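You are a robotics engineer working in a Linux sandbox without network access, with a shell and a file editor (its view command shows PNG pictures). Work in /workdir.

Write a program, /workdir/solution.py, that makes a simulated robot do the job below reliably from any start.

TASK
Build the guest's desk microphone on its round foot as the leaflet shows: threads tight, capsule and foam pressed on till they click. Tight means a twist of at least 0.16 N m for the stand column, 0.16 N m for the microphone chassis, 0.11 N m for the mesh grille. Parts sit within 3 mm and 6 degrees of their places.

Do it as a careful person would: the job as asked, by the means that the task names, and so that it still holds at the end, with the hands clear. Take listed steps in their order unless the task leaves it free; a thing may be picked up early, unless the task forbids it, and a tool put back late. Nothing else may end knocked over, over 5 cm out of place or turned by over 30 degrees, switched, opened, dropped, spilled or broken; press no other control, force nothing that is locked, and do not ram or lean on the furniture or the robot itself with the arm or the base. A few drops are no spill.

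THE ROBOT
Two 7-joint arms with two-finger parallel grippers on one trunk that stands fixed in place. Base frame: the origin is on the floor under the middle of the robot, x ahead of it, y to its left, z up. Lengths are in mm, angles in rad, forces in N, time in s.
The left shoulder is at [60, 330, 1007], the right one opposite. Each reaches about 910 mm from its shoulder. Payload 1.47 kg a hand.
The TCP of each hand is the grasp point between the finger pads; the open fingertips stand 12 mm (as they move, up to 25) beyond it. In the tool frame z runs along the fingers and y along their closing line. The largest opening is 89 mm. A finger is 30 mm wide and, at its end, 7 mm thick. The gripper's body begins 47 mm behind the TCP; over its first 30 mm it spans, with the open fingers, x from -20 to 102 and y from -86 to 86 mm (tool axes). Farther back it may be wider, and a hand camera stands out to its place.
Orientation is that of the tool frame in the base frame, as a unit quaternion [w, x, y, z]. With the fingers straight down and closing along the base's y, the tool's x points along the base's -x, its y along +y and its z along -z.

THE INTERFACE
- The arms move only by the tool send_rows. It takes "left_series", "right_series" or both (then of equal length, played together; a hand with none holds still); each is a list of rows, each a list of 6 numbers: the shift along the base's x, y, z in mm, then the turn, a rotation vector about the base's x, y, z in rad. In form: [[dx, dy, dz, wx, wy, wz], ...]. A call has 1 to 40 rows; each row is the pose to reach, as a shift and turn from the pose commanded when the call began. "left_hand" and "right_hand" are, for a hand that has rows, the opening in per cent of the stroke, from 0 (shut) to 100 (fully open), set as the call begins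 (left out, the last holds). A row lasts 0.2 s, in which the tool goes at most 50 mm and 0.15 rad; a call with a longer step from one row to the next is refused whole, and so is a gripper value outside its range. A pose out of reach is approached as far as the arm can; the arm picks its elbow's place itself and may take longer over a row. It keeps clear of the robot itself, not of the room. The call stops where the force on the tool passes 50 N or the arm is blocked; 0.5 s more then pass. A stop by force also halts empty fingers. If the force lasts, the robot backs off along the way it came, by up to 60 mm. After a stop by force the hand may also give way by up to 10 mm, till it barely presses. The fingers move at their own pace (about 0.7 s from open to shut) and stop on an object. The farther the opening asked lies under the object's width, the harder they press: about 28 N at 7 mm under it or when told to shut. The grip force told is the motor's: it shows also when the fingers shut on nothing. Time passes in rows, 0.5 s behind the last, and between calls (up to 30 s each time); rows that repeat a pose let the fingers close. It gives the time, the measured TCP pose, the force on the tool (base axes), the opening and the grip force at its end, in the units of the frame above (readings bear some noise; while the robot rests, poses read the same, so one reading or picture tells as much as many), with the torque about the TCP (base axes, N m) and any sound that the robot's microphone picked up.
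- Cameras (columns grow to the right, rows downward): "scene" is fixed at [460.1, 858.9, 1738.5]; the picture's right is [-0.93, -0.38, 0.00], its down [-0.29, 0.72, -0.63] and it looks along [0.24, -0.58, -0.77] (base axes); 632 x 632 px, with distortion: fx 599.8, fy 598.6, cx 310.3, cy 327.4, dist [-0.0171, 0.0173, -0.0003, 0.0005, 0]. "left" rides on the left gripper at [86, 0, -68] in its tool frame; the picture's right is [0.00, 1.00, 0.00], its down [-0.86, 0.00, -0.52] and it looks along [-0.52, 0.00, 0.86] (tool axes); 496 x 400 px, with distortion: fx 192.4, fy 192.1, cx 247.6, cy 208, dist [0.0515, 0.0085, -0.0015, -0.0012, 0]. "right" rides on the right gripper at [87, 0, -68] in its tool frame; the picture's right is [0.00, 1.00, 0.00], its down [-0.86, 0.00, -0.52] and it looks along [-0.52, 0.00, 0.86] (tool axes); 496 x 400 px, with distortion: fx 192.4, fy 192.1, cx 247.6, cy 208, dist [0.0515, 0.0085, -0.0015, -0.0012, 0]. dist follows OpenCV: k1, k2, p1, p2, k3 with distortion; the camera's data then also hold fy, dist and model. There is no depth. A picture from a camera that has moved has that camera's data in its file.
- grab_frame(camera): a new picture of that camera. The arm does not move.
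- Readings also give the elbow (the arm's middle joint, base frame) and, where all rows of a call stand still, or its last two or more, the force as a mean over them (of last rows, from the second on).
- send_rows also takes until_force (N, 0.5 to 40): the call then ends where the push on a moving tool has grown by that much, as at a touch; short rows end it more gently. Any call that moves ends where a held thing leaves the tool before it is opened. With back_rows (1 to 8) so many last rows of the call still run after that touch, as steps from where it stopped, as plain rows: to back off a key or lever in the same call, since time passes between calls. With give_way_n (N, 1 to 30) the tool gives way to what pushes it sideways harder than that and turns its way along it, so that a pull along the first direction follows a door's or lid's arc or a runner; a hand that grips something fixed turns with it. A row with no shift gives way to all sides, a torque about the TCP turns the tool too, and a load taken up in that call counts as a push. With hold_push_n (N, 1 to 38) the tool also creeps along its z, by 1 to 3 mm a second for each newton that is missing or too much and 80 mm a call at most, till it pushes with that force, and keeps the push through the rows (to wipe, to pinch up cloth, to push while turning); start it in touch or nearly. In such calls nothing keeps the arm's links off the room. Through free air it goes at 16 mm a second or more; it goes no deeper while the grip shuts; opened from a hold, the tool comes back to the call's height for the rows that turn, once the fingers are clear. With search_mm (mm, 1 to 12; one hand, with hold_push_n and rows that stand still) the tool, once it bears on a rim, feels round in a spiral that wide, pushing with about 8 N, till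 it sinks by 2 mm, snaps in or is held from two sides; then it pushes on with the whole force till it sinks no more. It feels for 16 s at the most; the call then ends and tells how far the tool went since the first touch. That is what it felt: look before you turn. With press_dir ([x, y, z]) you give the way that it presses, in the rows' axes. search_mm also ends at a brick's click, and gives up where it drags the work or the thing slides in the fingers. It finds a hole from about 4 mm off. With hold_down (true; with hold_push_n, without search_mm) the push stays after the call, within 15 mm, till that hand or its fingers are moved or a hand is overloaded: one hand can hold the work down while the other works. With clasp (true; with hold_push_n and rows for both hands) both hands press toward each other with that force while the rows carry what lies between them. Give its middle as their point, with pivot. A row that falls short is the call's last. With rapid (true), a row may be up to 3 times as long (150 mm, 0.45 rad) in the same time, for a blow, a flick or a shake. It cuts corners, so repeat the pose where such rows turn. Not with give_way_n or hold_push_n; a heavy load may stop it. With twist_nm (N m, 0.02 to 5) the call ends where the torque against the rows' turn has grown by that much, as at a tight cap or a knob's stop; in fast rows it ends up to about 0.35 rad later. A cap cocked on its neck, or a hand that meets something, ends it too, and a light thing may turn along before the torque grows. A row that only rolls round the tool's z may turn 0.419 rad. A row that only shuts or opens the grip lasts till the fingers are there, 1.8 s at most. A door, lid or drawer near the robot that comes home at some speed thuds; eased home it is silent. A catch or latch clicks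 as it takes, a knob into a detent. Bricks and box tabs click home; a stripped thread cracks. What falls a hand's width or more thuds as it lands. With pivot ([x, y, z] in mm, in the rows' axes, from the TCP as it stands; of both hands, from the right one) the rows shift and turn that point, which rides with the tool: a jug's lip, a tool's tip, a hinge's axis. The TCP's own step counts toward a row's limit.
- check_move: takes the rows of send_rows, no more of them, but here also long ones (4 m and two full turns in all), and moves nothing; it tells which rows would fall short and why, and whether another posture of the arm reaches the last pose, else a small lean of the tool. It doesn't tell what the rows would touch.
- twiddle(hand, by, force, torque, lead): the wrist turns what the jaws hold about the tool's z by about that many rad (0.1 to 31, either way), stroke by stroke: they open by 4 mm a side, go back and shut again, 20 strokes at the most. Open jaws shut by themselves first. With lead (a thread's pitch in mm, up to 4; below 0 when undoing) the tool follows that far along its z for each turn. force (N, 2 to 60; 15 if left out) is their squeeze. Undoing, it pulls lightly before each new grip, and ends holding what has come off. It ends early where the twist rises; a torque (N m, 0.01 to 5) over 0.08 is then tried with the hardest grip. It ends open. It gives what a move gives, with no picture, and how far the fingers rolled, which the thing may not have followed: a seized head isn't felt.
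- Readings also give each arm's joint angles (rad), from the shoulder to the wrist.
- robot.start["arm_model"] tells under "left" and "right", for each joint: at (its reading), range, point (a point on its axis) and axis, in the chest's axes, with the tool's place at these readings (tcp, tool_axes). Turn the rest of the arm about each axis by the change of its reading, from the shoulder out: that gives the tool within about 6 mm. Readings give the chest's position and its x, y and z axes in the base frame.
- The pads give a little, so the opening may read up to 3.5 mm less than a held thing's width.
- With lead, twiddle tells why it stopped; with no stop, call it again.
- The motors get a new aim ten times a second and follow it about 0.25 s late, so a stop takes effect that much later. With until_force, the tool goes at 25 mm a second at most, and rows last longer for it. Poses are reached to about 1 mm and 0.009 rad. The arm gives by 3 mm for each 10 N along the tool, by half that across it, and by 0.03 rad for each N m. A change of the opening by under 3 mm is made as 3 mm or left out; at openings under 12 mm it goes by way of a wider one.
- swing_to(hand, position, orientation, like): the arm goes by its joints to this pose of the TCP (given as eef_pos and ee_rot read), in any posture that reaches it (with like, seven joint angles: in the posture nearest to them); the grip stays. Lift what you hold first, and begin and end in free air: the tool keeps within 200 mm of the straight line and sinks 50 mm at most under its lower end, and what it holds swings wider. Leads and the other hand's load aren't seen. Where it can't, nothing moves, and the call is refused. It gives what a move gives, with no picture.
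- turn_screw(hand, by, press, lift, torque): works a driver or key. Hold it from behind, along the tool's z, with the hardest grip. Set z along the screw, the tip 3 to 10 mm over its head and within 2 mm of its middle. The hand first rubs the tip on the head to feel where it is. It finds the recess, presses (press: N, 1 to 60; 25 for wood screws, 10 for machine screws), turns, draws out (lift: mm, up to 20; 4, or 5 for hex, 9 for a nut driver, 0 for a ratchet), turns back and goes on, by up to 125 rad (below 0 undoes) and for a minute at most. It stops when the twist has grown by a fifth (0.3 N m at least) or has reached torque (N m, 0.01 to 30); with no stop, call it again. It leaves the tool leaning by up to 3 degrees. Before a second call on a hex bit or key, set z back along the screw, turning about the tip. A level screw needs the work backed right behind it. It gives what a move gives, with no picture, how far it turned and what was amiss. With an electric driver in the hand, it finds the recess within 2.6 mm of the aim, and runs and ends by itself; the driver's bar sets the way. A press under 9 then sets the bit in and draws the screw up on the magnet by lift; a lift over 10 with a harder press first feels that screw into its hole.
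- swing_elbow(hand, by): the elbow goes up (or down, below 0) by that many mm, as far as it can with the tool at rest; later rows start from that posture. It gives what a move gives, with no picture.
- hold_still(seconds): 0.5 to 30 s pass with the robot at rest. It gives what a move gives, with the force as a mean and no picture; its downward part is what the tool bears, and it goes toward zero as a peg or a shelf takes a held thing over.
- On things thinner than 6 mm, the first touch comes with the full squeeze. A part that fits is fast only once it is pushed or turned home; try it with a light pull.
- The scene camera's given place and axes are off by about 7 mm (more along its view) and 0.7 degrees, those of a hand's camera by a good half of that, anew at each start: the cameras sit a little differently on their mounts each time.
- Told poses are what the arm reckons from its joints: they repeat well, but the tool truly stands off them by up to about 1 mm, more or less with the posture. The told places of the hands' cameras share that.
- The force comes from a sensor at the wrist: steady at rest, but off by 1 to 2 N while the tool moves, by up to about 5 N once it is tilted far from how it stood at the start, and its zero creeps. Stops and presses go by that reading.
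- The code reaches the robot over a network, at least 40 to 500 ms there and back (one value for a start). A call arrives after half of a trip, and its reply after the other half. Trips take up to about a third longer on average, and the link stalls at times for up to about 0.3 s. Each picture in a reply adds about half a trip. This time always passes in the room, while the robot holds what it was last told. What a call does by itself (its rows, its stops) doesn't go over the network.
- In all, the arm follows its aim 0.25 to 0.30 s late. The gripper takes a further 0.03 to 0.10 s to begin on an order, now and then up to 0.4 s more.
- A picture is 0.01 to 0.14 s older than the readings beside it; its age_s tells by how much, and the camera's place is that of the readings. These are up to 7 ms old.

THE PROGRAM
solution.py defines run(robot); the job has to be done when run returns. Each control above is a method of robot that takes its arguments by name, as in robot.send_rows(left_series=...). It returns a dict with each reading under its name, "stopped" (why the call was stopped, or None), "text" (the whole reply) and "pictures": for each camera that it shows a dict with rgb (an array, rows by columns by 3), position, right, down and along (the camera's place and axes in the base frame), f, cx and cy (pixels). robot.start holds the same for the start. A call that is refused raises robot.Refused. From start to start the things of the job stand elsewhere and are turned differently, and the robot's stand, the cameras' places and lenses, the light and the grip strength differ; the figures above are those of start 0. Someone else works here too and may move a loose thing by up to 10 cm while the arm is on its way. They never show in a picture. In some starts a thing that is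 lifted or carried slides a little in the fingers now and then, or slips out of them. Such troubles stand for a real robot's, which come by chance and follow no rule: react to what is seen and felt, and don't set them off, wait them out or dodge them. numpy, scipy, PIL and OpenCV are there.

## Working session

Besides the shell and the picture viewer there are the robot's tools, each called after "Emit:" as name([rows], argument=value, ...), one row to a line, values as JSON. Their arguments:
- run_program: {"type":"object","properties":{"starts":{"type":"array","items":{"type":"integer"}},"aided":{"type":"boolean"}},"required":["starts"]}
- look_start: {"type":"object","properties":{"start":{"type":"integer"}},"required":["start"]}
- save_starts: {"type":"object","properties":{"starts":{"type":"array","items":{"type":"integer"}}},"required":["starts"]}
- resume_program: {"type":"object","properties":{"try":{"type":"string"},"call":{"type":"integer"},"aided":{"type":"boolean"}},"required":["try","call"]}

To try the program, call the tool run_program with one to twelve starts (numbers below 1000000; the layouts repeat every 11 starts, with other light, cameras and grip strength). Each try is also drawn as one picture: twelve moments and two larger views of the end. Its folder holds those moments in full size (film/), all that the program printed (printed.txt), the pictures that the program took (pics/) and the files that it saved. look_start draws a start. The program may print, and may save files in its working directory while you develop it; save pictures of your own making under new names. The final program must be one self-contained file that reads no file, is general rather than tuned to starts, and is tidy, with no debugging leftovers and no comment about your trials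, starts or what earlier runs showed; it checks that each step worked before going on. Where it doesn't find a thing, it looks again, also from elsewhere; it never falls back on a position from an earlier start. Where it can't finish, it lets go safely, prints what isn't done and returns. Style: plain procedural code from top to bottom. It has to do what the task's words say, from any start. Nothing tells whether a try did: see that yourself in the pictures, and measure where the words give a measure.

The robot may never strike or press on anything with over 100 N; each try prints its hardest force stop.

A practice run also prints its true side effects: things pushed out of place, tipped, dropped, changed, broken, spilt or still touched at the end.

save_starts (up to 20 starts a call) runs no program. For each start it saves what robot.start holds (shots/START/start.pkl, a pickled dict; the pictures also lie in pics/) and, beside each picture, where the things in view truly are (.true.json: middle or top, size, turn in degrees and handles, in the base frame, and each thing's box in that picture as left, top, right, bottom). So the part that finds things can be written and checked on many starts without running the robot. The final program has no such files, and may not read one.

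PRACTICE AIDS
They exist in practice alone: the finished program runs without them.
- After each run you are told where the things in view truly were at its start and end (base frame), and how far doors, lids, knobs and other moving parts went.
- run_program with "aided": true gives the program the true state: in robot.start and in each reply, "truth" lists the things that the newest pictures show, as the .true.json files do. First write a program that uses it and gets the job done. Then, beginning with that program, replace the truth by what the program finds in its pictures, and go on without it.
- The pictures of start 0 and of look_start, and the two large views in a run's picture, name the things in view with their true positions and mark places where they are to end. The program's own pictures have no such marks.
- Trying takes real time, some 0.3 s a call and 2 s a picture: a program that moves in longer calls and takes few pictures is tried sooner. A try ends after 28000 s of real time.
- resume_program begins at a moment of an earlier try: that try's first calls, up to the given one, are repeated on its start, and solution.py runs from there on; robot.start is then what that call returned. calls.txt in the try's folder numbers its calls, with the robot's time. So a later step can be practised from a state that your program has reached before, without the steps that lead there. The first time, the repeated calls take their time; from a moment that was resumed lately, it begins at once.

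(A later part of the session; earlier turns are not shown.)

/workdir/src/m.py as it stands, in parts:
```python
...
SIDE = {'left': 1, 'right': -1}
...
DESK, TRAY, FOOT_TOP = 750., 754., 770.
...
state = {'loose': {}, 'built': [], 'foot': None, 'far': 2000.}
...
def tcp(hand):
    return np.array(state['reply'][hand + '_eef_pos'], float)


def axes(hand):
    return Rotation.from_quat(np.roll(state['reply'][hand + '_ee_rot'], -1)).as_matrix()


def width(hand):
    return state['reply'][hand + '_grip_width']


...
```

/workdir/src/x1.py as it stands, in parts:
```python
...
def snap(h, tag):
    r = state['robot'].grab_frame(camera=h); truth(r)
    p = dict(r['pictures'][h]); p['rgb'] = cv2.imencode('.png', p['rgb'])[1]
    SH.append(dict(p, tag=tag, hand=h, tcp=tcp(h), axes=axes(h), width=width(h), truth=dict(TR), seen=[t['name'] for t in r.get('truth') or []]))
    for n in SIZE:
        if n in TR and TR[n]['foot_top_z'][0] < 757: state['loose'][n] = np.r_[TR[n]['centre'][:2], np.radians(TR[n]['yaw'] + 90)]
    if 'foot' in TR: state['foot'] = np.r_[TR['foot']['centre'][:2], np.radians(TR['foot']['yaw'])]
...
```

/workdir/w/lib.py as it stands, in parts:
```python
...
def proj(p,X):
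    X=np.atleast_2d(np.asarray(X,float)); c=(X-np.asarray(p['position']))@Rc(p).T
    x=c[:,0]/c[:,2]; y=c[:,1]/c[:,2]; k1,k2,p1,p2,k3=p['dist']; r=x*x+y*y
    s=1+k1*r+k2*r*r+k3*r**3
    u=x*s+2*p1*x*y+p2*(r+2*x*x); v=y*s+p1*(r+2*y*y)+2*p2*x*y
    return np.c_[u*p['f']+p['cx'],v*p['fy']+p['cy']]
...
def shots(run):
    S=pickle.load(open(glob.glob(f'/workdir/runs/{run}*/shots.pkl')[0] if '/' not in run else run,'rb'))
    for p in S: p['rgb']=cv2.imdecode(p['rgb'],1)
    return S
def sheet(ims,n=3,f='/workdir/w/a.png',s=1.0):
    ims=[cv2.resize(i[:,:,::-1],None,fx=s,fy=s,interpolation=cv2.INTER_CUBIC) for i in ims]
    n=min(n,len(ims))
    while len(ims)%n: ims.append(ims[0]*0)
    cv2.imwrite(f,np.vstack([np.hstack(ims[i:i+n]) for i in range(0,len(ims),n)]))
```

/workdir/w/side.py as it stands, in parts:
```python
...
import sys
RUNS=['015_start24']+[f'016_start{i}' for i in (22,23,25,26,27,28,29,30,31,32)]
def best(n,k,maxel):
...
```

View /workdir/w/a.png

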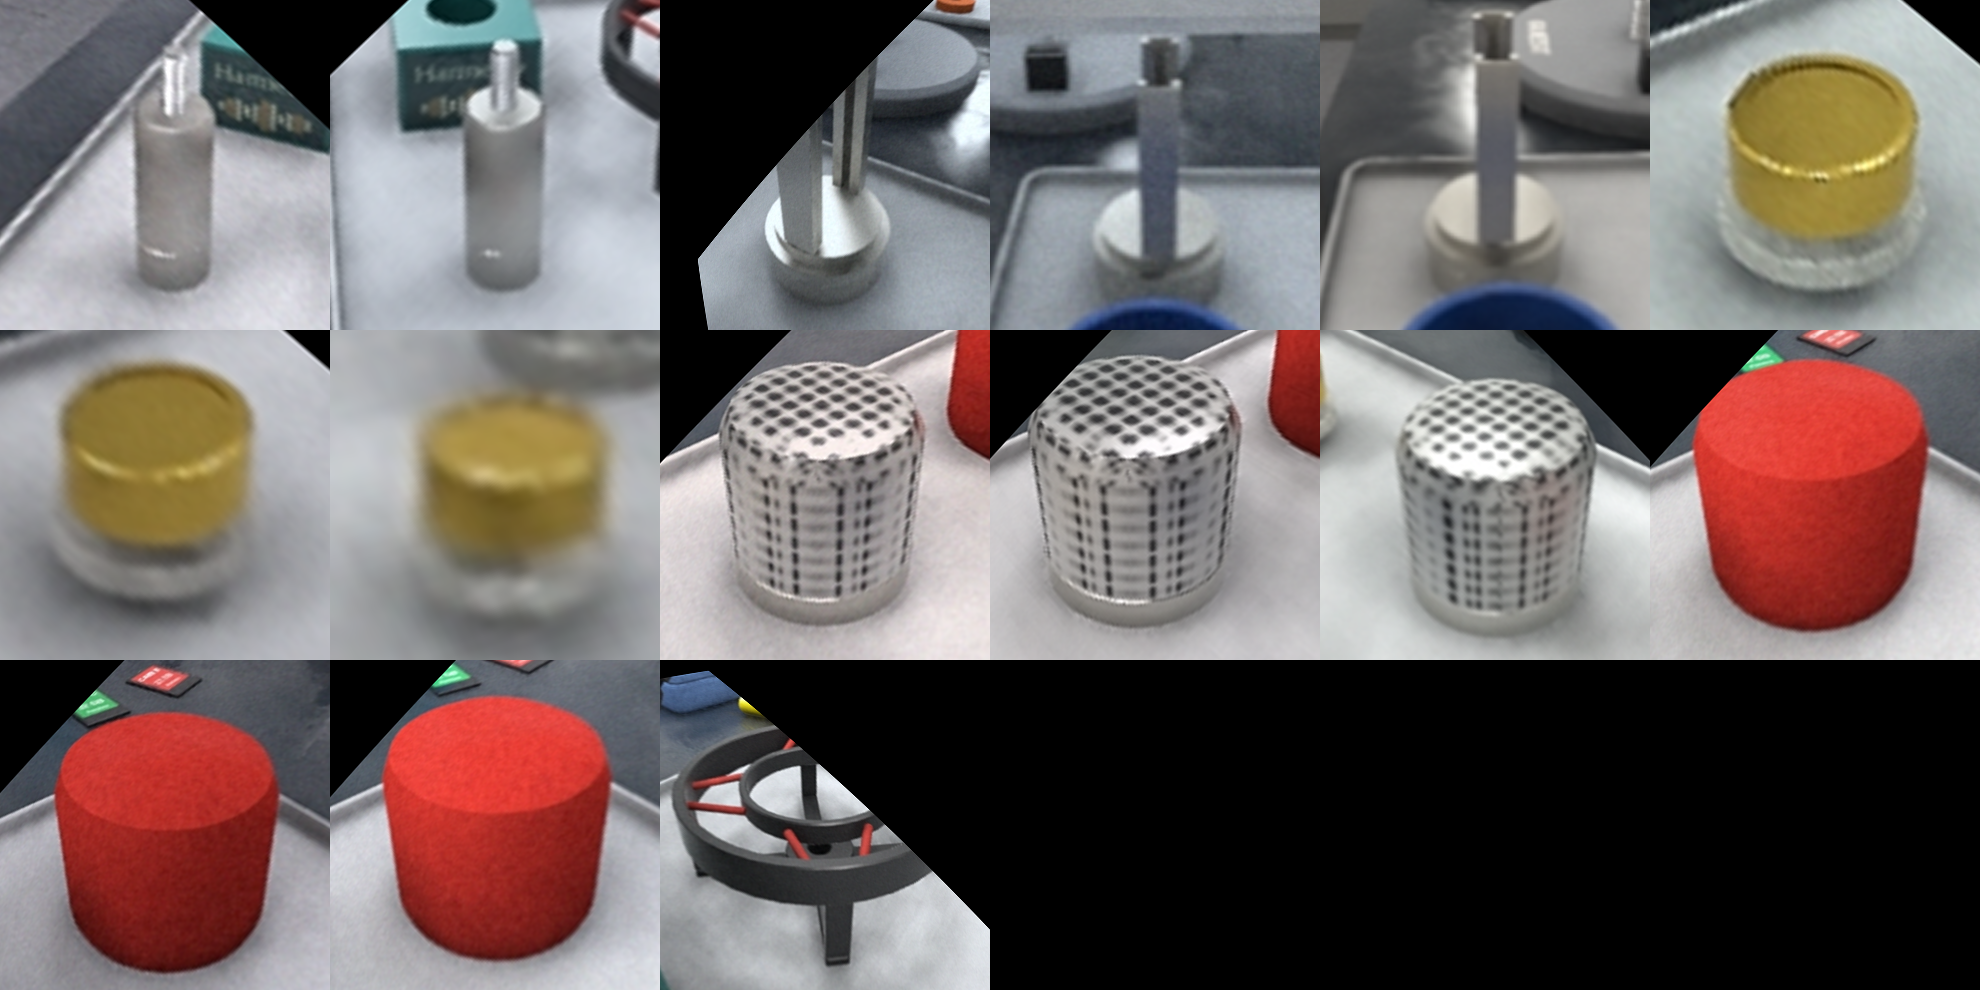

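```bash
cd /workdir/src; cat > v.py <<'E'


def turned(vector):
    return cv2.Rodrigues(np.asarray(vector, float))[0]


def drum(radius, bottom, top, bore=0., top_radius=None, at=(0, 0, 0), turn=(0, 0, 0)):
    return dict(radii=(radius, top_radius or radius), bore=bore, low=np.array([-1e3, -1e3, bottom]),
                high=np.array([1e3, 1e3, top]), at=np.array(at, float), turn=turned(turn))


def block(low, high, yaw=0.):
    return dict(low=np.minimum(low, high) * 1., high=np.maximum(low, high) * 1., at=np.zeros(3), turn=turned((0, 0, yaw)))


DIAGONALS = np.pi / 4 + np.arange(4) * np.pi / 2
SHAPE = dict(
    tray=[block((-160, -110, 0), (160, 110, 8))],
    foot=[drum(78, 0, 16), drum(78, 16, 20, top_radius=73), drum(5, 20, 44), block((53, -11, 20), (67, 11, 40))],
    ring=[drum(21, 0, 10, bore=6)],
    column=[drum(12, 0, 62), drum(4.5, 62, 82)],
    cube=[block((-26, -26, 0), (26, 26, 36)), drum(13, 0, 36)],
    mount=[drum(50, 30, 42, bore=46), drum(28.5, 35, 41, bore=25.5)],
    screen=[drum(2, 40, 152), drum(38, -4.5, 4.5, at=(0, 0, 190), turn=(0, np.pi / 2, 0)), block((-3, -6, 0), (3, 6, 30))],
    chassis=[drum(22, 0, 16), drum(24, 16, 20), drum(20.5, 20, 26), block((15.5, -4.5, 26), (19.4, 4.5, 88)),
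             block((-15.5, -4.5, 26), (-19.4, 4.5, 88))],
    board=[block((-15.5, -1, 0), (15.5, 1, 54))],
    sleeve=[drum(24, 0, 64, bore=21)],
    capsule=[drum(11, 0, 10), drum(18, 10, 14), drum(16, 14, 30)],
    grille=[drum(24, 0, 8), drum(24, 8, 45), drum(24, 45, 50, top_radius=21)],
    foam=[drum(29.5, 0, 47), drum(29.5, 47, 54, top_radius=27)])


def fingertip(opening):
    """How far the fingertips stand beyond the TCP."""
    return np.interp(opening, [0, 30, 48, 59, 75, 89], [24.5, 24, 22.8, 21, 17, 12])


def picture(hand):
    view = dict(state['robot'].grab_frame(camera=hand)['pictures'][hand])
    view.update(hand=hand, tcp=tcp(hand), axes=axes(hand), width=width(hand))
    return prepare(view)


def prepare(view):
    view['smooth'] = cv2.GaussianBlur(np.float32(view['rgb']), (0, 0), .8)
    slope = np.stack([cv2.Scharr(view['smooth'], -1, *d, scale=1 / 32) for d in ((1, 0), (0, 1))], -1)
    size = np.linalg.norm(slope, axis=-1)
    slope = np.take_along_axis(slope, size.argmax(-1)[..., None, None], 2)[:, :, 0]
    view['slope'] = slope / (size.max(-1)[..., None] + 3)
    half, tip = view['width'] / 2, fingertip(view['width'])
    view['fingers'] = [block((-24, -54, -100), (24, 54, -45))]
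    for side in (1, -1):
        view['fingers'] += [block((-16, side * (half - 1), -47), (16, side * (half + 15), tip + 1)),
                            block((-20, side * (half + 5), -80), (20, side * (half + 50), -12))]
    return view


def camera(view):
    """The camera's axes (as rows) and place, with the measured error of its mount taken out."""
    error = state['mount'][view['hand']]
    told = np.array([view['right'], view['down'], view['along']], float)
    return turned(error[3:]) @ told, view['position'] + error[:3] @ told


def project(view, points):
    turn, place = camera(view)
    x, y, depth = np.moveaxis((points - place) @ turn.T, -1, 0)
    x, y = np.where(depth > 5, [x, y] / np.maximum(depth, 5), 3).clip(-3, 3)
    k1, k2, p1, p2, k3 = view['dist']
    r = x * x + y * y
    gain = 1 + r * (k1 + r * (k2 + r * k3))
    gain = np.where(r < 4, gain, 3)
    u = x * gain + 2 * p1 * x * y + p2 * (r + 2 * x * x)
    v = y * gain + p1 * (r + 2 * y * y) + 2 * p2 * x * y
    return np.stack([u * view['f'] + view['cx'], v * view['fy'] + view['cy']], -1)


def sample(image, pixels):
    flat = np.float32(pixels).reshape(-1, 2)
    grid = np.resize(flat, (len(flat) // 1000 + 1, 1000, 2))
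    values = cv2.remap(image, grid, None, cv2.INTER_LINEAR).reshape(-1, *image.shape[2:])
    return values[:len(flat)].reshape(pixels.shape[:-1] + image.shape[2:])


def hidden(solids, points, eye):
    """Which points the solids hide from the eye."""
    blocked = np.zeros(len(points), bool)
    for solid in solids:
        start = (points - solid['at']) @ solid['turn']
        ray = (eye - points) @ solid['turn'] + 1e-9
        cuts = np.sort([(solid['low'] + .3 - start) / ray, (solid['high'] - .3 - start) / ray], 0)
        enter, leave = cuts[0].max(1).clip(0), cuts[1].min(1).clip(None, 1)
        hit = enter < leave
        if 'radii' in solid:
            nearest = -(start * ray)[:, :2].sum(1) / (ray[:, :2] ** 2).sum(1)
            radii = [np.linalg.norm((start + ray * t[:, None])[:, :2], axis=1) for t in (nearest.clip(enter, leave), enter, leave)]
            hit &= (radii[0] < min(solid['radii']) - .3) & (np.maximum(radii[1], radii[2]) > solid['bore'] + .3)
        blocked |= hit
    return blocked


def outline(solids, eye, spacing=2.):
    """Points on the edges and contours that the eye sees, with their directions."""
    points, ways, circles = [], [], set()
    for solid in solids:
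        low, high, lines, curves = solid['low'], solid['high'], [], []
        if 'radii' in solid:
            (below, above), bore = solid['radii'], solid['bore']
            for radius, level in sorted({(below, low[2]), (above, high[2]), (bore, low[2]), (bore, high[2])} - circles):
                circles.add((radius, level))
                angle = np.linspace(0, 2 * np.pi, int(2 * np.pi * radius / spacing), endpoint=False)
                c, s, zero = np.cos(angle), np.sin(angle), 0 * angle
                curves.append((np.c_[radius * c, radius * s, zero + level], np.c_[-s, c, zero]))
            x, y, z = (eye - solid['at']) @ solid['turn']
            cosine = (below + (above - below) * (z - low[2]) / (high[2] - low[2])) / (np.hypot(x, y) + 1e-9)
            for angle in np.arctan2(y, x) + np.arccos(cosine) * np.array([1, -1]) if abs(cosine) < 1 else ():
                out = np.array([np.cos(angle), np.sin(angle)])
                lines.append((np.r_[below * out, low[2]], np.r_[above * out, high[2]]))
        else:
            corners = [np.where([k & 1, k & 2, k & 4], high, low) for k in range(8)]
            lines = [(corners[k], corners[k | bit]) for k in range(8) for bit in (1, 2, 4) if not k & bit]
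        for a, b in lines:
            length = np.linalg.norm(b - a)
            steps = np.arange(spacing / 2, length, spacing)[:, None]
            curves.append((a + (b - a) * steps / length, (b - a) / length + 0 * steps))
        points += [p @ solid['turn'].T + solid['at'] for p, _ in curves]
        ways += [w @ solid['turn'].T for _, w in curves]
    points, ways = np.vstack(points), np.vstack(ways)
    seen = ~hidden(solids, points, eye)
    return points[seen], ways[seen]


def standing(x, y, yaw=0., level=TRAY):
    return turned((0, 0, yaw)), np.array([x, y, level], float)


def shifted(place, change):
    """A place (axes, origin) moved and turned in its own axes."""
    return place[0] @ turned(change[3:]), place[1] + place[0] @ change[:3]


def in_sight(view, points, others=()):
    eye, pixels = camera(view)[1], project(view, points)
    seen = ((pixels > 4) & (pixels < np.array(view['rgb'].shape[1::-1]) - 5)).all(-1)
    for solids, (turn, origin) in [(view['fingers'], (view['axes'], view['tcp'])), *others]:
        seen &= ~hidden(solids, (points - origin) @ turn, (eye - origin) @ turn)
    return seen


def edges(view, solids, place, others=()):
    """The visible edge points of a thing in its own axes, and the normals of their pictures."""
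    turn, origin = place
    eye = (camera(view)[1] - origin) @ turn
    points, ways = outline(solids, eye, np.linalg.norm(eye) / 100)
    seen = in_sight(view, points @ turn.T + origin, others)
    points, ways = points[seen], ways[seen]
    along = project(view, (points + ways * .5) @ turn.T + origin) - project(view, points @ turn.T + origin)
    return points, along[:, ::-1] * [1, -1] / (np.linalg.norm(along, axis=1, keepdims=True) + 1e-9)


def support(view, solids, place, shifts, others=()):
    """For each shift of the thing, the sum of the picture's agreement with its edges; and the number of edge points."""
    points, normals = edges(view, solids, place, others)
    slope = sample(view['slope'], project(view, points @ place[0].T + place[1] + shifts[:, None]))
    agreement = np.abs((slope * normals).sum(-1)) - np.abs(slope[..., 0] * normals[:, 1] - slope[..., 1] * normals[:, 0])
    return agreement.sum(-1), len(points)


def nearest_edges(view, pixels, normals, reach):
    """The strongest edge on each normal, as an offset in pixels and a weight."""
    steps = np.arange(-reach - 1, reach + 1.1, .5)
    profile = sample(view['smooth'], pixels[:, None] + normals[:, None] * steps[:, None])
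    rise = np.linalg.norm(profile[:, 2:] - profile[:, :-2], axis=-1)
    rise = cv2.blur(rise, (3, 1))
    peaks = (rise[:, 1:-1] >= rise[:, :-2]) & (rise[:, 1:-1] > rise[:, 2:])
    best = (rise[:, 1:-1] * peaks * np.exp(-.5 * (steps[2:-2] / reach) ** 2)).argmax(1)
    a, b, c = (rise[np.arange(len(best)), best + k] for k in range(3))
    offset = steps[best + 2] + (.25 * (c - a) / (2 * b - a - c + 1e-6)).clip(-.5, .5)
    return offset, peaks.any(1) * b ** 2 / (b ** 2 + 100)


def normal_equations(view, solids, place, reach, others=()):
    """Least squares of one picture's edges for the thing's place and the camera's mount."""
    points, normals = edges(view, solids, place, others)
    if len(points) < 5:
        return np.zeros((12, 12)), np.zeros(12)
    pixels = project(view, points @ place[0].T + place[1])
    offset, weight = nearest_edges(view, pixels, normals, reach)
    slopes, mount = [], state['mount'][view['hand']]
    for change in np.diag([.1, .1, .1, .001, .001, .001] * 2):
        turn, origin = shifted(place, change[:6])
        state['mount'][view['hand']] = mount + change[6:]
        slopes.append(((project(view, points @ turn.T + origin) - pixels) * normals).sum(1) / change.sum())
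    state['mount'][view['hand']] = mount
    slopes = np.array(slopes)
    weight = weight / (1 + (offset / (.35 * reach)) ** 2)
    return slopes * weight @ slopes.T, slopes * weight @ offset


def refine(views, solids, place, freedom, others=(), reaches=(3, 3, 2, 2, 1.5, 1.5)):
    """Fits a thing's edges to the pictures; freedom is how far it may shift and turn in its own axes."""
    stiffness, total = 1 / np.maximum(freedom, 1e-6) ** 2, np.zeros(6)
    for reach in reaches:
        sums = [normal_equations(view, solids, place, reach, others) for view in views]
        change = np.linalg.solve(sum(s[0][:6, :6] for s in sums) + np.diag(stiffness), sum(s[1][:6] for s in sums) - stiffness * total)
        place, total = shifted(place, change), total + change
    return place


def agreement(views, solids, place, others=(), shifts=np.zeros((1, 3))):
    sums = [support(view, solids, place, shifts, others) for view in views]
    return sum(s[0] for s in sums) / (sum(s[1] for s in sums) + 10)


def search(views, solids, places, span, step, others=()):
    """The best of these places, each tried on a level grid round it."""
    ticks = np.arange(-(span // step), span // step + 1) * step
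    shifts = np.array([(x, y, 0) for x in ticks for y in ticks], float)
    scores = np.array([agreement(views, solids, place, others, shifts) for place in places])
    which, where = np.unravel_index(scores.argmax(), scores.shape)
    return places[which][0], places[which][1] + shifts[where]


def heading(place):
    return np.arctan2(place[0][1, 0], place[0][0, 0])
E
cd ../w; cat > dv.py <<'E'
from lib import *
import sys, time
np.set_printoptions(precision=2,suppress=True,linewidth=200)
for f in ('m','v'): exec(open(f'/workdir/src/{f}.py').read())
RUNS=['015_start24']+[f'016_start{i}' for i in (22,23,25,26,27,28,29,30,31,32)]
def reset(): state['mount']={h:np.zeros(6) for h in SIDE}
reset()
def tplace(p,n):
    t=p['truth'][n]; return standing(*t['centre'][:2],np.radians(t['yaw']),t['foot_top_z'][0])
def draw(p,items,half=60,s=3,c=None):
    P=[project(p,edges(p,SHAPE[n] if isinstance(n,str) else n,pl)[0]@pl[0].T+pl[1]) for n,pl in items]
    if c is None: c=((P[0].min(0)+P[0].max(0))/2) if len(P[0]) else np.array([248,200])
    M=np.array([[s,0,-(c[0]-half)*s],[0,s,-(c[1]-half)*s]],float)
    im=cv2.warpAffine(p['rgb'],M,(int(2*half*s),int(2*half*s)),flags=cv2.INTER_CUBIC)
    for q in np.vstack(P):
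        u,v=np.round(M@[*q,1]).astype(int)
        if 0<=u<im.shape[1] and 0<=v<im.shape[0]: im[v:v+2,u:u+2]=(255,0,255)
    return im
def calib_all(S,h,names,tags):
    # joint fit: camera + xy,yaw of each thing
    obs={}
    for n in names:
        V=[p for p in S if p['hand']==h and (p['tag']=='cal' if n=='foot' else False)]
        if V: obs[n]=[V,tplace(V[0],n)]
    return obs
def calib(V,place,solids):
    h=V[0]['hand']; st=1/np.array([50,50,.3,1e-6,1e-6,.3,4,4,4,.008,.008,.008])**2; tot=np.r_[np.zeros(6),state['mount'][h]]
    for reach in (8,8,6,4,3,2,2,1.5,1.5):
        s=[normal_equations(v,solids,place,reach) for v in V]
        d=np.linalg.solve(sum(a for a,b in s)+np.diag(st),sum(b for a,b in s)-st*tot); tot+=d
        place=shifted(place,d[:6]); state['mount'][h]=tot[6:].copy()
    return place
E
cat > t1.py <<'E'
from dv import *
ims=[]
for r in RUNS[:4]:
    S=shots(r); reset()
    for h in SIDE:
        V=[prepare(p) for p in S if p['tag']=='cal' and p['hand']==h]
        t=time.time(); pl=calib(V,tplace(V[0],'foot'),SHAPE['foot'])
        print(r,h,pl[1]-tplace(V[0],'foot')[1],round(np.degrees(heading(pl)),1),state['mount'][h][:3],np.degrees(state['mount'][h][3:]),round(time.time()-t,2),[(refine([v],SHAPE['foot'],pl,[9,9,0,0,0,0])[1]-pl[1])[:2] for v in V])
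    ims+=[draw(v,[('foot',pl)],110,2.8) for v in V[1:3]]
sheet(ims[:6],3)
E
python3 t1.py
```

```text
015_start24 left [0.07 0.19 0.04] -89.6 [-1.53 -7.09  4.5 ] [ 0.07 -0.01  0.02] 0.22 [array([ 0.18, -0.02]), array([-0.03,  0.06]), array([ 0.19, -0.06]), array([-0.03,  0.08]), array([-0.1 , -0.11])]
015_start24 right [ 0.18  0.31 -0.  ] -89.6 [-2.64  1.88 -0.64] [0.22 0.33 0.07] 0.21 [array([ 0.2, -0.3]), array([0.05, 0.02]), array([-0.1 , -0.19]), array([-0.27,  0.18]), array([ 0.24, -0.27])]
016_start22 left [-0.18  0.33  0.03] -90.7 [ 4.18 -1.87  4.01] [ 0.12 -0.31 -0.21] 0.22 [array([0.12, 0.03]), array([-0.09,  0.08]), array([0.23, 0.04]), array([ 0.13, -0.2 ]), array([-0.28, -0.07])]
016_start22 right [ 0.88 -0.21 -0.02] -90.3 [ 0.41  1.93 -1.01] [-0.01 -0.21 -0.01] 0.21 [array([0.15, 0.27]), array([ 0.13, -0.32]), array([-0.09, -0.1 ]), array([0.1 , 0.06]), array([-0.22, -0.01])]
016_start23 left [-0.95  0.16 -0.01] -89.8 [ 1.35  2.92 -4.13] [-0.14 -0.2  -0.11] 0.21 [array([ 0.24, -0.1 ]), array([-0.13, -0.07]), array([-0.02,  0.06]), array([ 0.09, -0.08]), array([-0.  , -0.03])]
016_start23 right [-0.48  0.28  0.02] -89.9 [-0.86  1.01  2.91] [ 0.78 -0.04  0.06] 0.21 [array([-0.37,  0.15]), array([ 0.1 , -0.11]), array([-1.04,  0.14]), array([-0.04, -1.2 ]), array([-0.21, -0.87])]
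016_start25 left [ 0.05 -1.29  0.02] -90.4 [ 0.33 -0.96  4.22] [-0.14 -0.25 -0.36] 0.22 [array([ 0.35, -0.2 ]), array([-0.12, -0.04]), array([-0.  ,  0.04]), array([ 0.03, -0.05]), array([ 0.1 , -0.07])]
016_start25 right [ 0.29 -1.64 -0.01] -90.0 [-0.1   2.12 -1.13] [ 0.36 -0.41 -0.32] 0.21 [array([-0.04,  0.08]), array([-0.02,  0.04]), array([ 0.02, -0.  ]), array([-0.03,  0.04]), array([-0.07, -0.22])]
```

View /workdir/w/a.png

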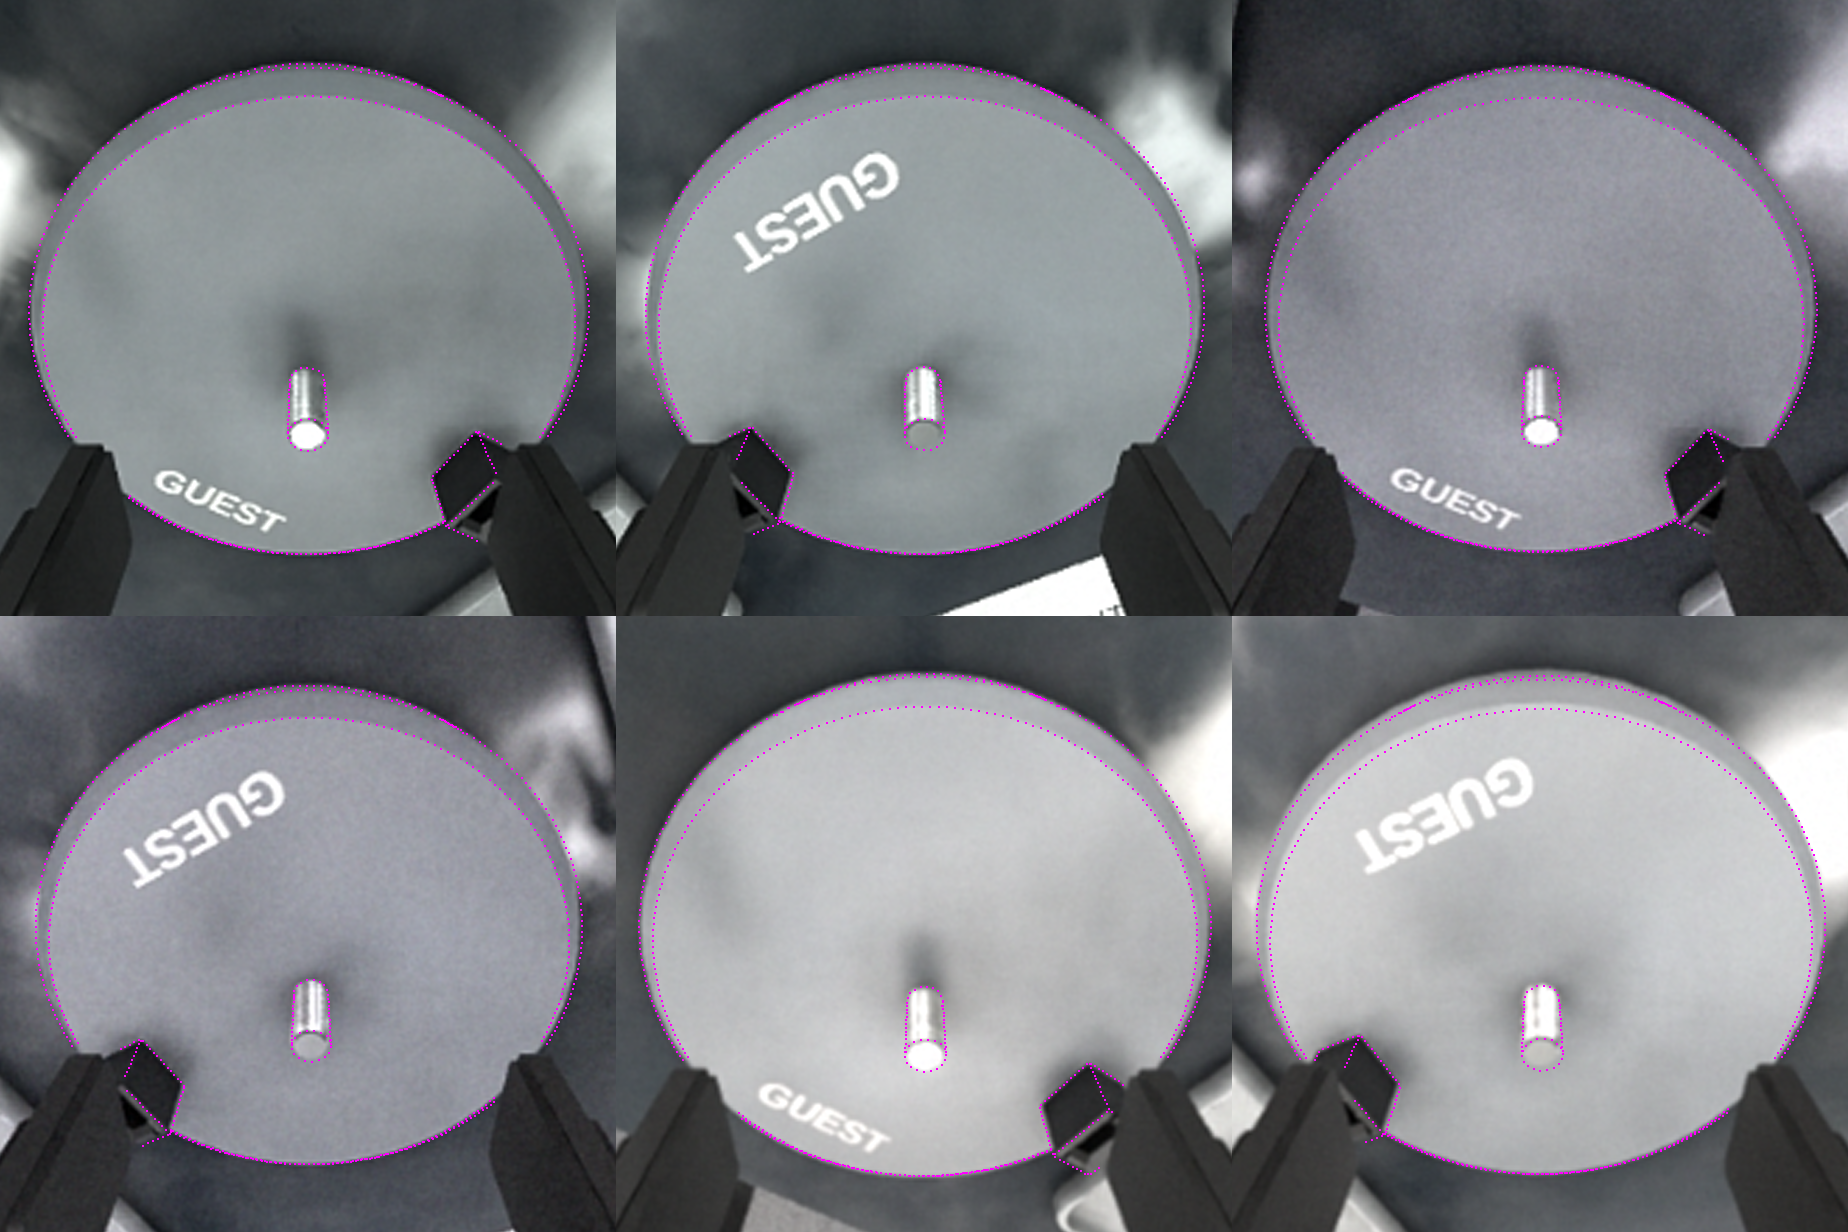

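```bash
cd /workdir/w; cat > t2.py <<'E'
from dv import *
G=[]
for r in RUNS:
    S=shots(r)
    for h in SIDE: G.append(dict(r=r,h=h,V=[prepare(p) for p in S if p['tag']=='cal' and p['hand']==h]))
def mk(q): return [drum(q[0],0,q[1]),drum(q[0],q[1],20,top_radius=q[2]),drum(q[3],20,q[4]),block((q[5],-q[7],20),(q[6],q[7],q[8]))]
q=np.array([78,16,73,5,44,53,67,11,40.])
def score(q):
    s=0;n=0
    for g in G:
        state['mount'][g['h']]=g['m']
        for v in g['V']:
            a,b=support(v,mk(q),g['pl'],np.zeros((1,3))); s+=a[0]; n+=b
    return s
def cal2(V,pl,sol):
    reset()
    for _ in range(2): pl=calib(V,pl,sol)
    return pl
for it,st in enumerate((1,.6,.4,.25)):
    for g in G:
        g['pl']=cal2(g['V'],tplace(g['V'][0],'foot'),mk(q)); g['m']=state['mount'][g['h']].copy()
    s0=score(q)
    for k in range(len(q)):
        for sg in (1,-1):
            ok=False
            for _ in range(3):
                q2=q.copy(); q2[k]+=sg*st; s=score(q2)
                if s>s0: q,s0,ok=q2,s,True
                else: break
            if ok: break
    print(q,round(s0))
for g in G:
    state['mount'][g['h']]=g['m']; pl=g['pl']
    print(g['r'],g['h'],(pl[1]-tplace(g['V'][0],'foot')[1])[:2],g['m'][:3],np.degrees(g['m'][3:]),np.array([np.linalg.norm(refine([v],mk(q),pl,[9,9,0,0,0,0])[1]-pl[1]) for v in g['V']]),agreement(g['V'],mk(q),pl))
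pickle.dump({(g['r'],g['h']):(g['m'],g['pl']) for g in G},open('cal.pkl','wb'))
E
time python3 t2.py
```

```text
[78. 16. 73.  4. 45. 53. 67. 11. 39.] 46300
[78.  16.  73.   4.6 45.  53.  67.  10.4 39. ] 46451
[77.6 16.  73.   4.2 45.  53.  67.4 10.4 39. ] 46905
[77.6  16.   73.    4.2  45.   52.75 67.15 10.4  39.25] 46835
015_start24 left [0.09 0.29] [-1.72 -7.17  4.84] [ 0.14 -0.03  0.  ] [0.12 0.08 0.17 0.08 0.14] [0.69]
015_start24 right [0.17 0.27] [-2.75  1.71 -0.17] [0.28 0.28 0.05] [0.37 0.08 0.19 0.28 0.31] [0.72]
016_start22 left [-0.2   0.41] [ 4.08 -2.09  4.53] [ 0.2  -0.34 -0.12] [0.07 0.11 0.28 0.28 0.19] [0.72]
016_start22 right [ 0.89 -0.18] [ 0.53  1.78 -0.49] [ 0.04 -0.19  0.01] [0.31 0.25 0.13 0.07 0.19] [0.7]
016_start23 left [-0.95  0.2 ] [ 1.38  2.64 -3.57] [-0.07 -0.19 -0.11] [0.18 0.16 0.07 0.16 0.12] [0.74]
016_start23 right [-0.85  0.13] [-1.04 -1.12  3.07] [ 1.31 -0.09  0.03] [0.36 1.14 1.45 0.16 0.42] [0.62]
016_start25 left [ 0.08 -1.21] [ 0.33 -1.12  4.66] [-0.07 -0.27 -0.32] [0.33 0.15 0.05 0.07 0.23] [0.71]
016_start25 right [ 0.29 -1.62] [ 0.03  1.95 -0.66] [ 0.41 -0.39 -0.3 ] [0.19 0.01 0.06 0.03 0.2 ] [0.71]
016_start26 left [0.9  0.35] [4.98 0.04 2.75] [-0.09 -0.36 -0.2 ] [0.16 0.04 0.16 0.09 0.12] [0.72]
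016_start26 right [ 0.34 -0.05] [-0.07 -2.61 -3.55] [-0.08 -0.24 -0.1 ] [0.19 0.03 0.1  0.06 0.28] [0.73]
016_start27 left [-0.78  0.13] [-3.87 -1.58  1.1 ] [-0.04 -0.43 -0.3 ] [0.47 0.04 0.1  0.13 0.07] [0.71]
016_start27 right [-1.35  0.33] [ 1.05  2.75 -4.38] [ 0.15 -0.23 -0.24] [0.3  0.15 0.04 0.06 0.12] [0.67]
016_start28 left [ 0.44 -0.33] [-1.07 -1.31  0.88] [ 0.21  0.01 -0.09] [0.1  0.02 0.07 0.1  0.1 ] [0.71]
016_start28 right [ 0.28 -0.05] [ 0.43 -2.05  2.81] [-0.02 -0.27 -0.17] [0.11 0.11 0.07 0.05 0.21] [0.7]
016_start29 left [ 0.05 -0.05] [-0.34 -6.14  0.87] [0.39 0.42 0.06] [0.34 0.25 0.25 0.2  0.26] [0.72]
016_start29 right [-0.1   0.23] [-0.58 -1.7   3.7 ] [ 0.27 -0.18  0.11] [0.32 0.15 0.08 0.13 0.04] [0.71]
016_start30 left [ 0.81 -0.52] [-3.35 -2.06 -0.84] [ 0.24 -0.37 -0.48] [0.3  0.07 0.04 0.09 0.11] [0.7]
016_start30 right [ 1.18 -1.49] [ 1.78 -6.83  5.7 ] [ 2.24  0.08 -0.03] [0.14 0.18 0.18 0.12 0.2 ] [0.53]
016_start31 left [0.63 0.02] [-1.85 -2.26  1.63] [-0.05 -0.07 -0.09] [0.29 0.17 0.12 0.16 0.16] [0.7]
016_start31 right [ 0.54 -1.03] [2.04 0.17 6.1 ] [ 0.12 -0.2  -0.11] [0.27 0.02 0.08 0.11 0.28] [0.72]
016_start32 left [0.02 0.88] [-0.04  2.62  1.75] [ 0.06 -0.2  -0.09] [0.2  0.21 0.13 0.07 0.03] [0.72]
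016_start32 right [0.66 0.02] [1.28 0.53 7.78] [-0.33 -0.12  0.09] [0.44 0.09 0.18 0.06 0.35] [0.7]
real	1m20.799s
user	1m20.312s
sys	0m0.643s
```

```bash
cd /workdir/w; sed -i 's/foot=\[drum(78, 0, 16).*/foot=[drum(77.7, 0, 16), drum(77.7, 16, 20, top_radius=73), drum(4.3, 20, 44.5), block((52.8, -10.4, 20), (67.2, 10.4, 39.2))],/' ../src/v.py; cat > t1.py <<'E'
from dv import *
C=pickle.load(open('cal.pkl','rb'))
ims=[]
for r in ('016_start23','016_start30'):
    S=shots(r); h='right'; state['mount'][h],pl=C[r,h]
    V=[prepare(p) for p in S if p['tag']=='cal' and p['hand']==h]
    ims+=[draw(v,[('foot',pl)],110,2.2) for v in V[0:4]]
sheet(ims,4)
E
python3 t1.py
```

```text
(no output)
```

View /workdir/w/a.png

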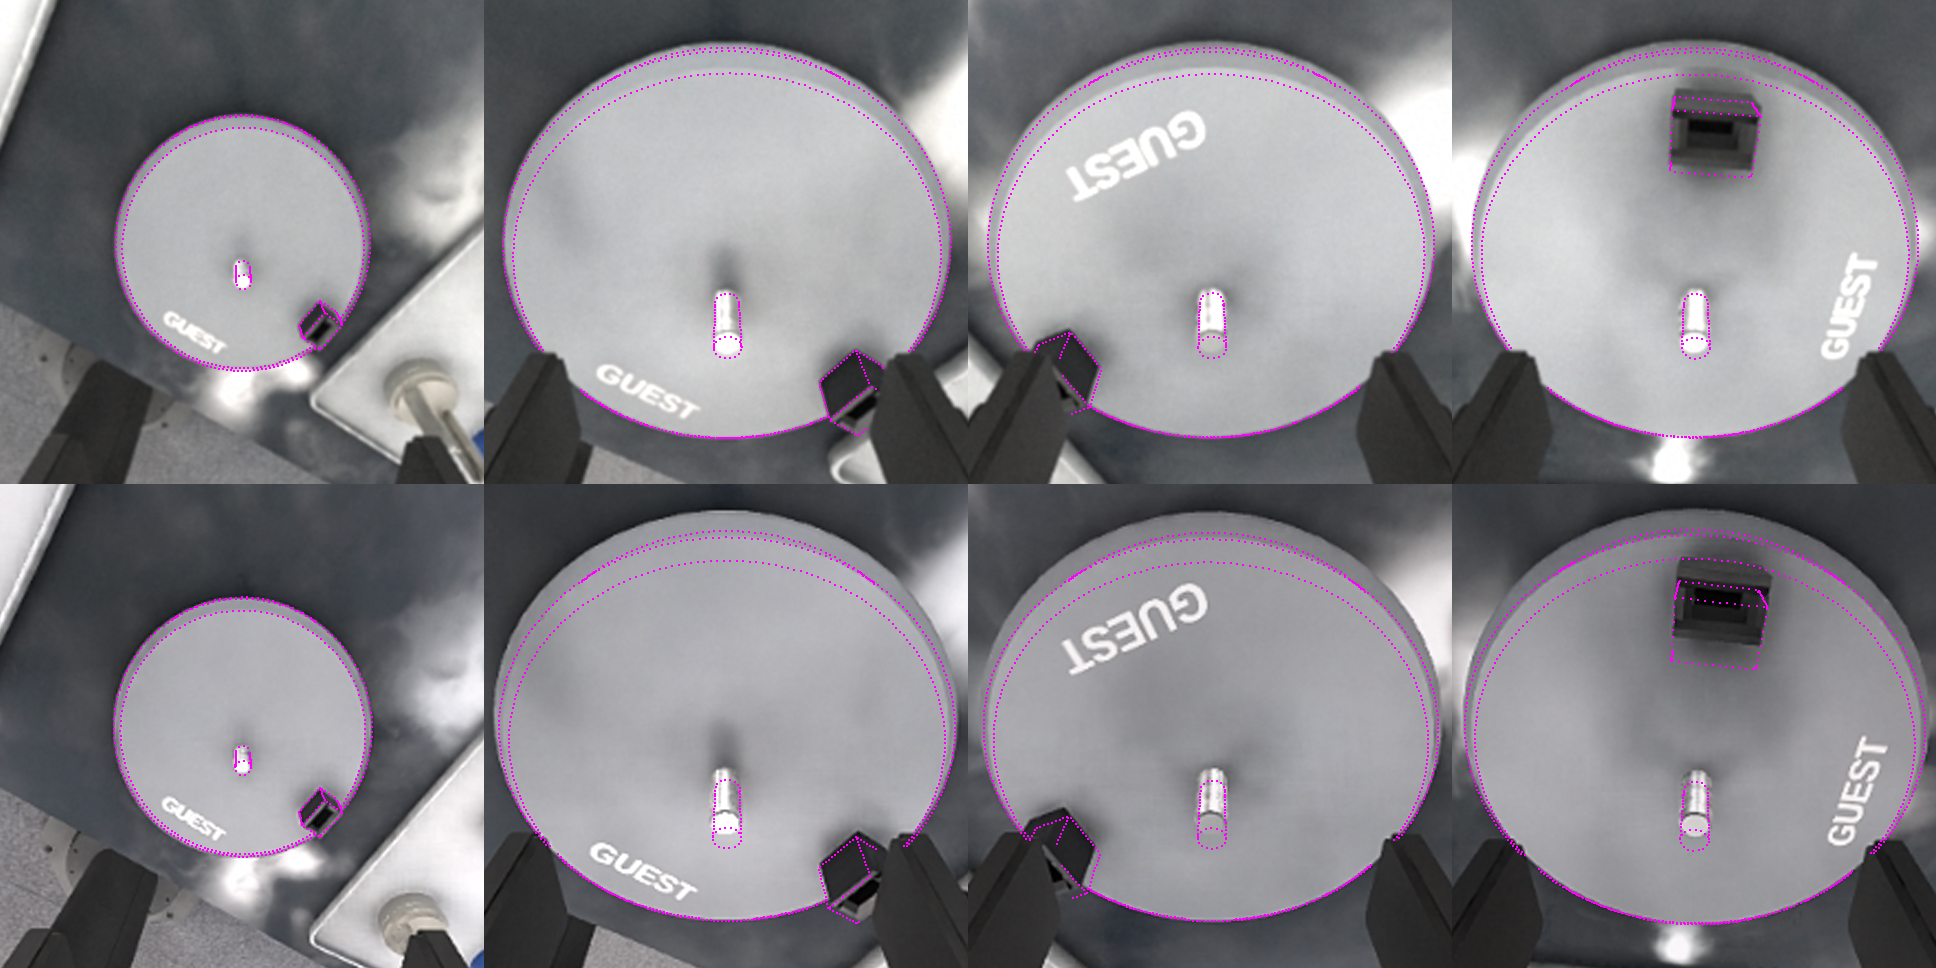

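```bash
cd /workdir/w; cat >> ../src/v.py <<'E'


def fit_mount(views, solids, place, others=()):
    """Finds how the camera sits on its hand, and the foot's place, from pictures of the foot at several poses."""
    hand = views[0]['hand']
    state['mount'][hand] = np.zeros(6)
    levels = [shifted(place, np.array([0, 0, z, 0, 0, 0])) for z in np.arange(-12, 12.1, 2)]
    seen = [search([view], solids, levels, 15, 1.5, others)[1] - place[1] for view in views]
    rows = [np.c_[np.eye(3)[:, :2], -camera(view)[0].T] for view in views]
    rough = np.linalg.lstsq(np.vstack(rows), np.hstack(seen), rcond=None)[0]
    place, total = (place[0], place[1] + np.r_[rough[:2], 0]), np.r_[np.zeros(6), rough[2:], np.zeros(3)]
    stiffness = 1 / np.array([50, 50, .1, 1e-6, 1e-6, .3, 3, 3, 3, .004, .004, .004]) ** 2
    for reach in (3, 3, 2, 2, 2, 1.5, 1.5, 1.5):
        state['mount'][hand] = total[6:]
        sums = [normal_equations(view, solids, place, reach, others) for view in views]
        change = np.linalg.solve(sum(s[0] for s in sums) + np.diag(stiffness), sum(s[1] for s in sums) - stiffness * total)
        place, total = shifted(place, change[:6]), total + change
    state['mount'][hand] = total[6:]
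    return place
E
cat > t2.py <<'E'
from dv import *
C={}
for r in RUNS:
    S=shots(r)
    for h in SIDE:
        V=[prepare(p) for p in S if p['tag']=='cal' and p['hand']==h]; t=time.time()
        pl=fit_mount(V,SHAPE['foot'],tplace(V[0],'foot')); m=state['mount'][h]; C[r,h]=(m,pl)
        print(r,h,(pl[1]-tplace(V[0],'foot')[1])[:2],m[:3],np.degrees(m[3:]),round(max([np.linalg.norm(refine([v],SHAPE['foot'],pl,[9,9,0,0,0,0])[1]-pl[1]) for v in V]),2),agreement(V,SHAPE['foot'],pl),round(time.time()-t,1))
pickle.dump(C,open('cal.pkl','wb'))
E
python3 t2.py | tail -14; cat > t1.py <<'E'
from dv import *
C=pickle.load(open('cal.pkl','rb'))
ims=[]
r=sys.argv[1]; S=shots(r); D={p['tag']:p for p in S}
for h in SIDE: state['mount'][h]=C[r,h][0]
for n in ['ring','column','cube','mount','chassis','board','sleeve','capsule','grille','foam']:
    for k in ('hover','grip'):
        v=prepare(D[n+'_'+k]); pl=refine([v],SHAPE[n],tplace(v,n),[1,1,0,0,0,.02]); print(n,k,(pl[1]-tplace(v,n)[1])@v['axes'],agreement([v],SHAPE[n],pl))
        half=100 if n=='mount' else 50 if n in('ring','capsule','board') or k=='hover' else 80
        ims.append(draw(v,[(n,pl)],half,200/half))
sheet(ims,5)
E
python3 t1.py 016_start31
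```

```text
016_start26 left [0.89 0.29] [5.01 0.05 2.67] [-0.11 -0.35 -0.18] 0.22 [0.72] 1.7
016_start26 right [ 0.33 -0.08] [-0.01 -2.61 -3.65] [-0.09 -0.22 -0.12] 0.24 [0.73] 1.8
016_start27 left [-0.79  0.07] [-3.8  -1.55  1.02] [-0.06 -0.41 -0.27] 0.58 [0.71] 1.8
016_start27 right [-1.37  0.3 ] [ 0.96  2.78 -4.54] [ 0.14 -0.26 -0.18] 0.33 [0.67] 1.8
016_start28 left [ 0.43 -0.39] [-1.12 -1.27  0.79] [ 0.19 -0.01 -0.04] 0.1 [0.71] 1.7
016_start28 right [ 0.27 -0.08] [ 0.44 -2.14  2.77] [-0.01 -0.27 -0.16] 0.15 [0.69] 1.9
016_start29 left [ 0.03 -0.11] [-0.53 -6.11  0.82] [0.36 0.35 0.17] 0.32 [0.72] 2.0
016_start29 right [-0.1  0.2] [-0.36 -1.72  3.64] [ 0.27 -0.1  -0.  ] 0.35 [0.71] 2.0
016_start30 left [ 0.8  -0.58] [-3.45 -1.99 -0.93] [ 0.21 -0.41 -0.34] 0.35 [0.7] 1.8
016_start30 right [ 1.07 -1.38] [1.35 2.92 9.11] [-0.02 -0.02  0.01] 0.25 [0.7] 2.0
016_start31 left [ 0.63 -0.02] [-1.83 -2.28  1.54] [-0.06 -0.06 -0.06] 0.24 [0.71] 1.8
016_start31 right [ 0.53 -1.05] [2.06 0.07 6.08] [ 0.13 -0.19 -0.1 ] 0.25 [0.72] 2.1
016_start32 left [0.02 0.83] [0.02 2.62 1.65] [ 0.05 -0.17 -0.1 ] 0.16 [0.72] 1.9
016_start32 right [ 0.66 -0.01] [1.41 0.4  7.76] [-0.31 -0.07  0.  ] 0.47 [0.7] 1.9
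ring hover [-0.39 -0.62 -0.  ] [0.78]
ring grip [-0.17 -0.62  0.  ] [0.64]
column hover [-0.96 -0.75 -0.  ] [0.48]
column grip [ 0.32 -0.46  0.  ] [0.28]
cube hover [ 0.43  0.25 -0.  ] [0.75]
cube grip [ 0.15  0.23 -0.  ] [0.75]
mount hover [-0.05  0.08  0.  ] [0.6]
mount grip [-0.8   0.07  0.  ] [0.5]
chassis hover [-0.07  0.96  0.  ] [0.38]
chassis grip [0.24 0.78 0.01] [0.35]
board hover [ 0.45  0.17 -0.  ] [0.31]
board grip [-0.   -0.24  0.  ] [0.25]
sleeve hover [ 0.92 -0.33  0.  ] [0.74]
sleeve grip [ 0.94 -0.12  0.01] [0.63]
capsule hover [-0.46 -0.17 -0.  ] [0.51]
capsule grip [-0.19 -0.28  0.  ] [0.46]
grille hover [ 0.23 -0.34  0.  ] [0.4]
grille grip [ 0.53 -0.53  0.  ] [0.23]
foam hover [-0.86 -0.77 -0.  ] [0.46]
foam grip [-1.24  0.51  0.01] [0.22]
```

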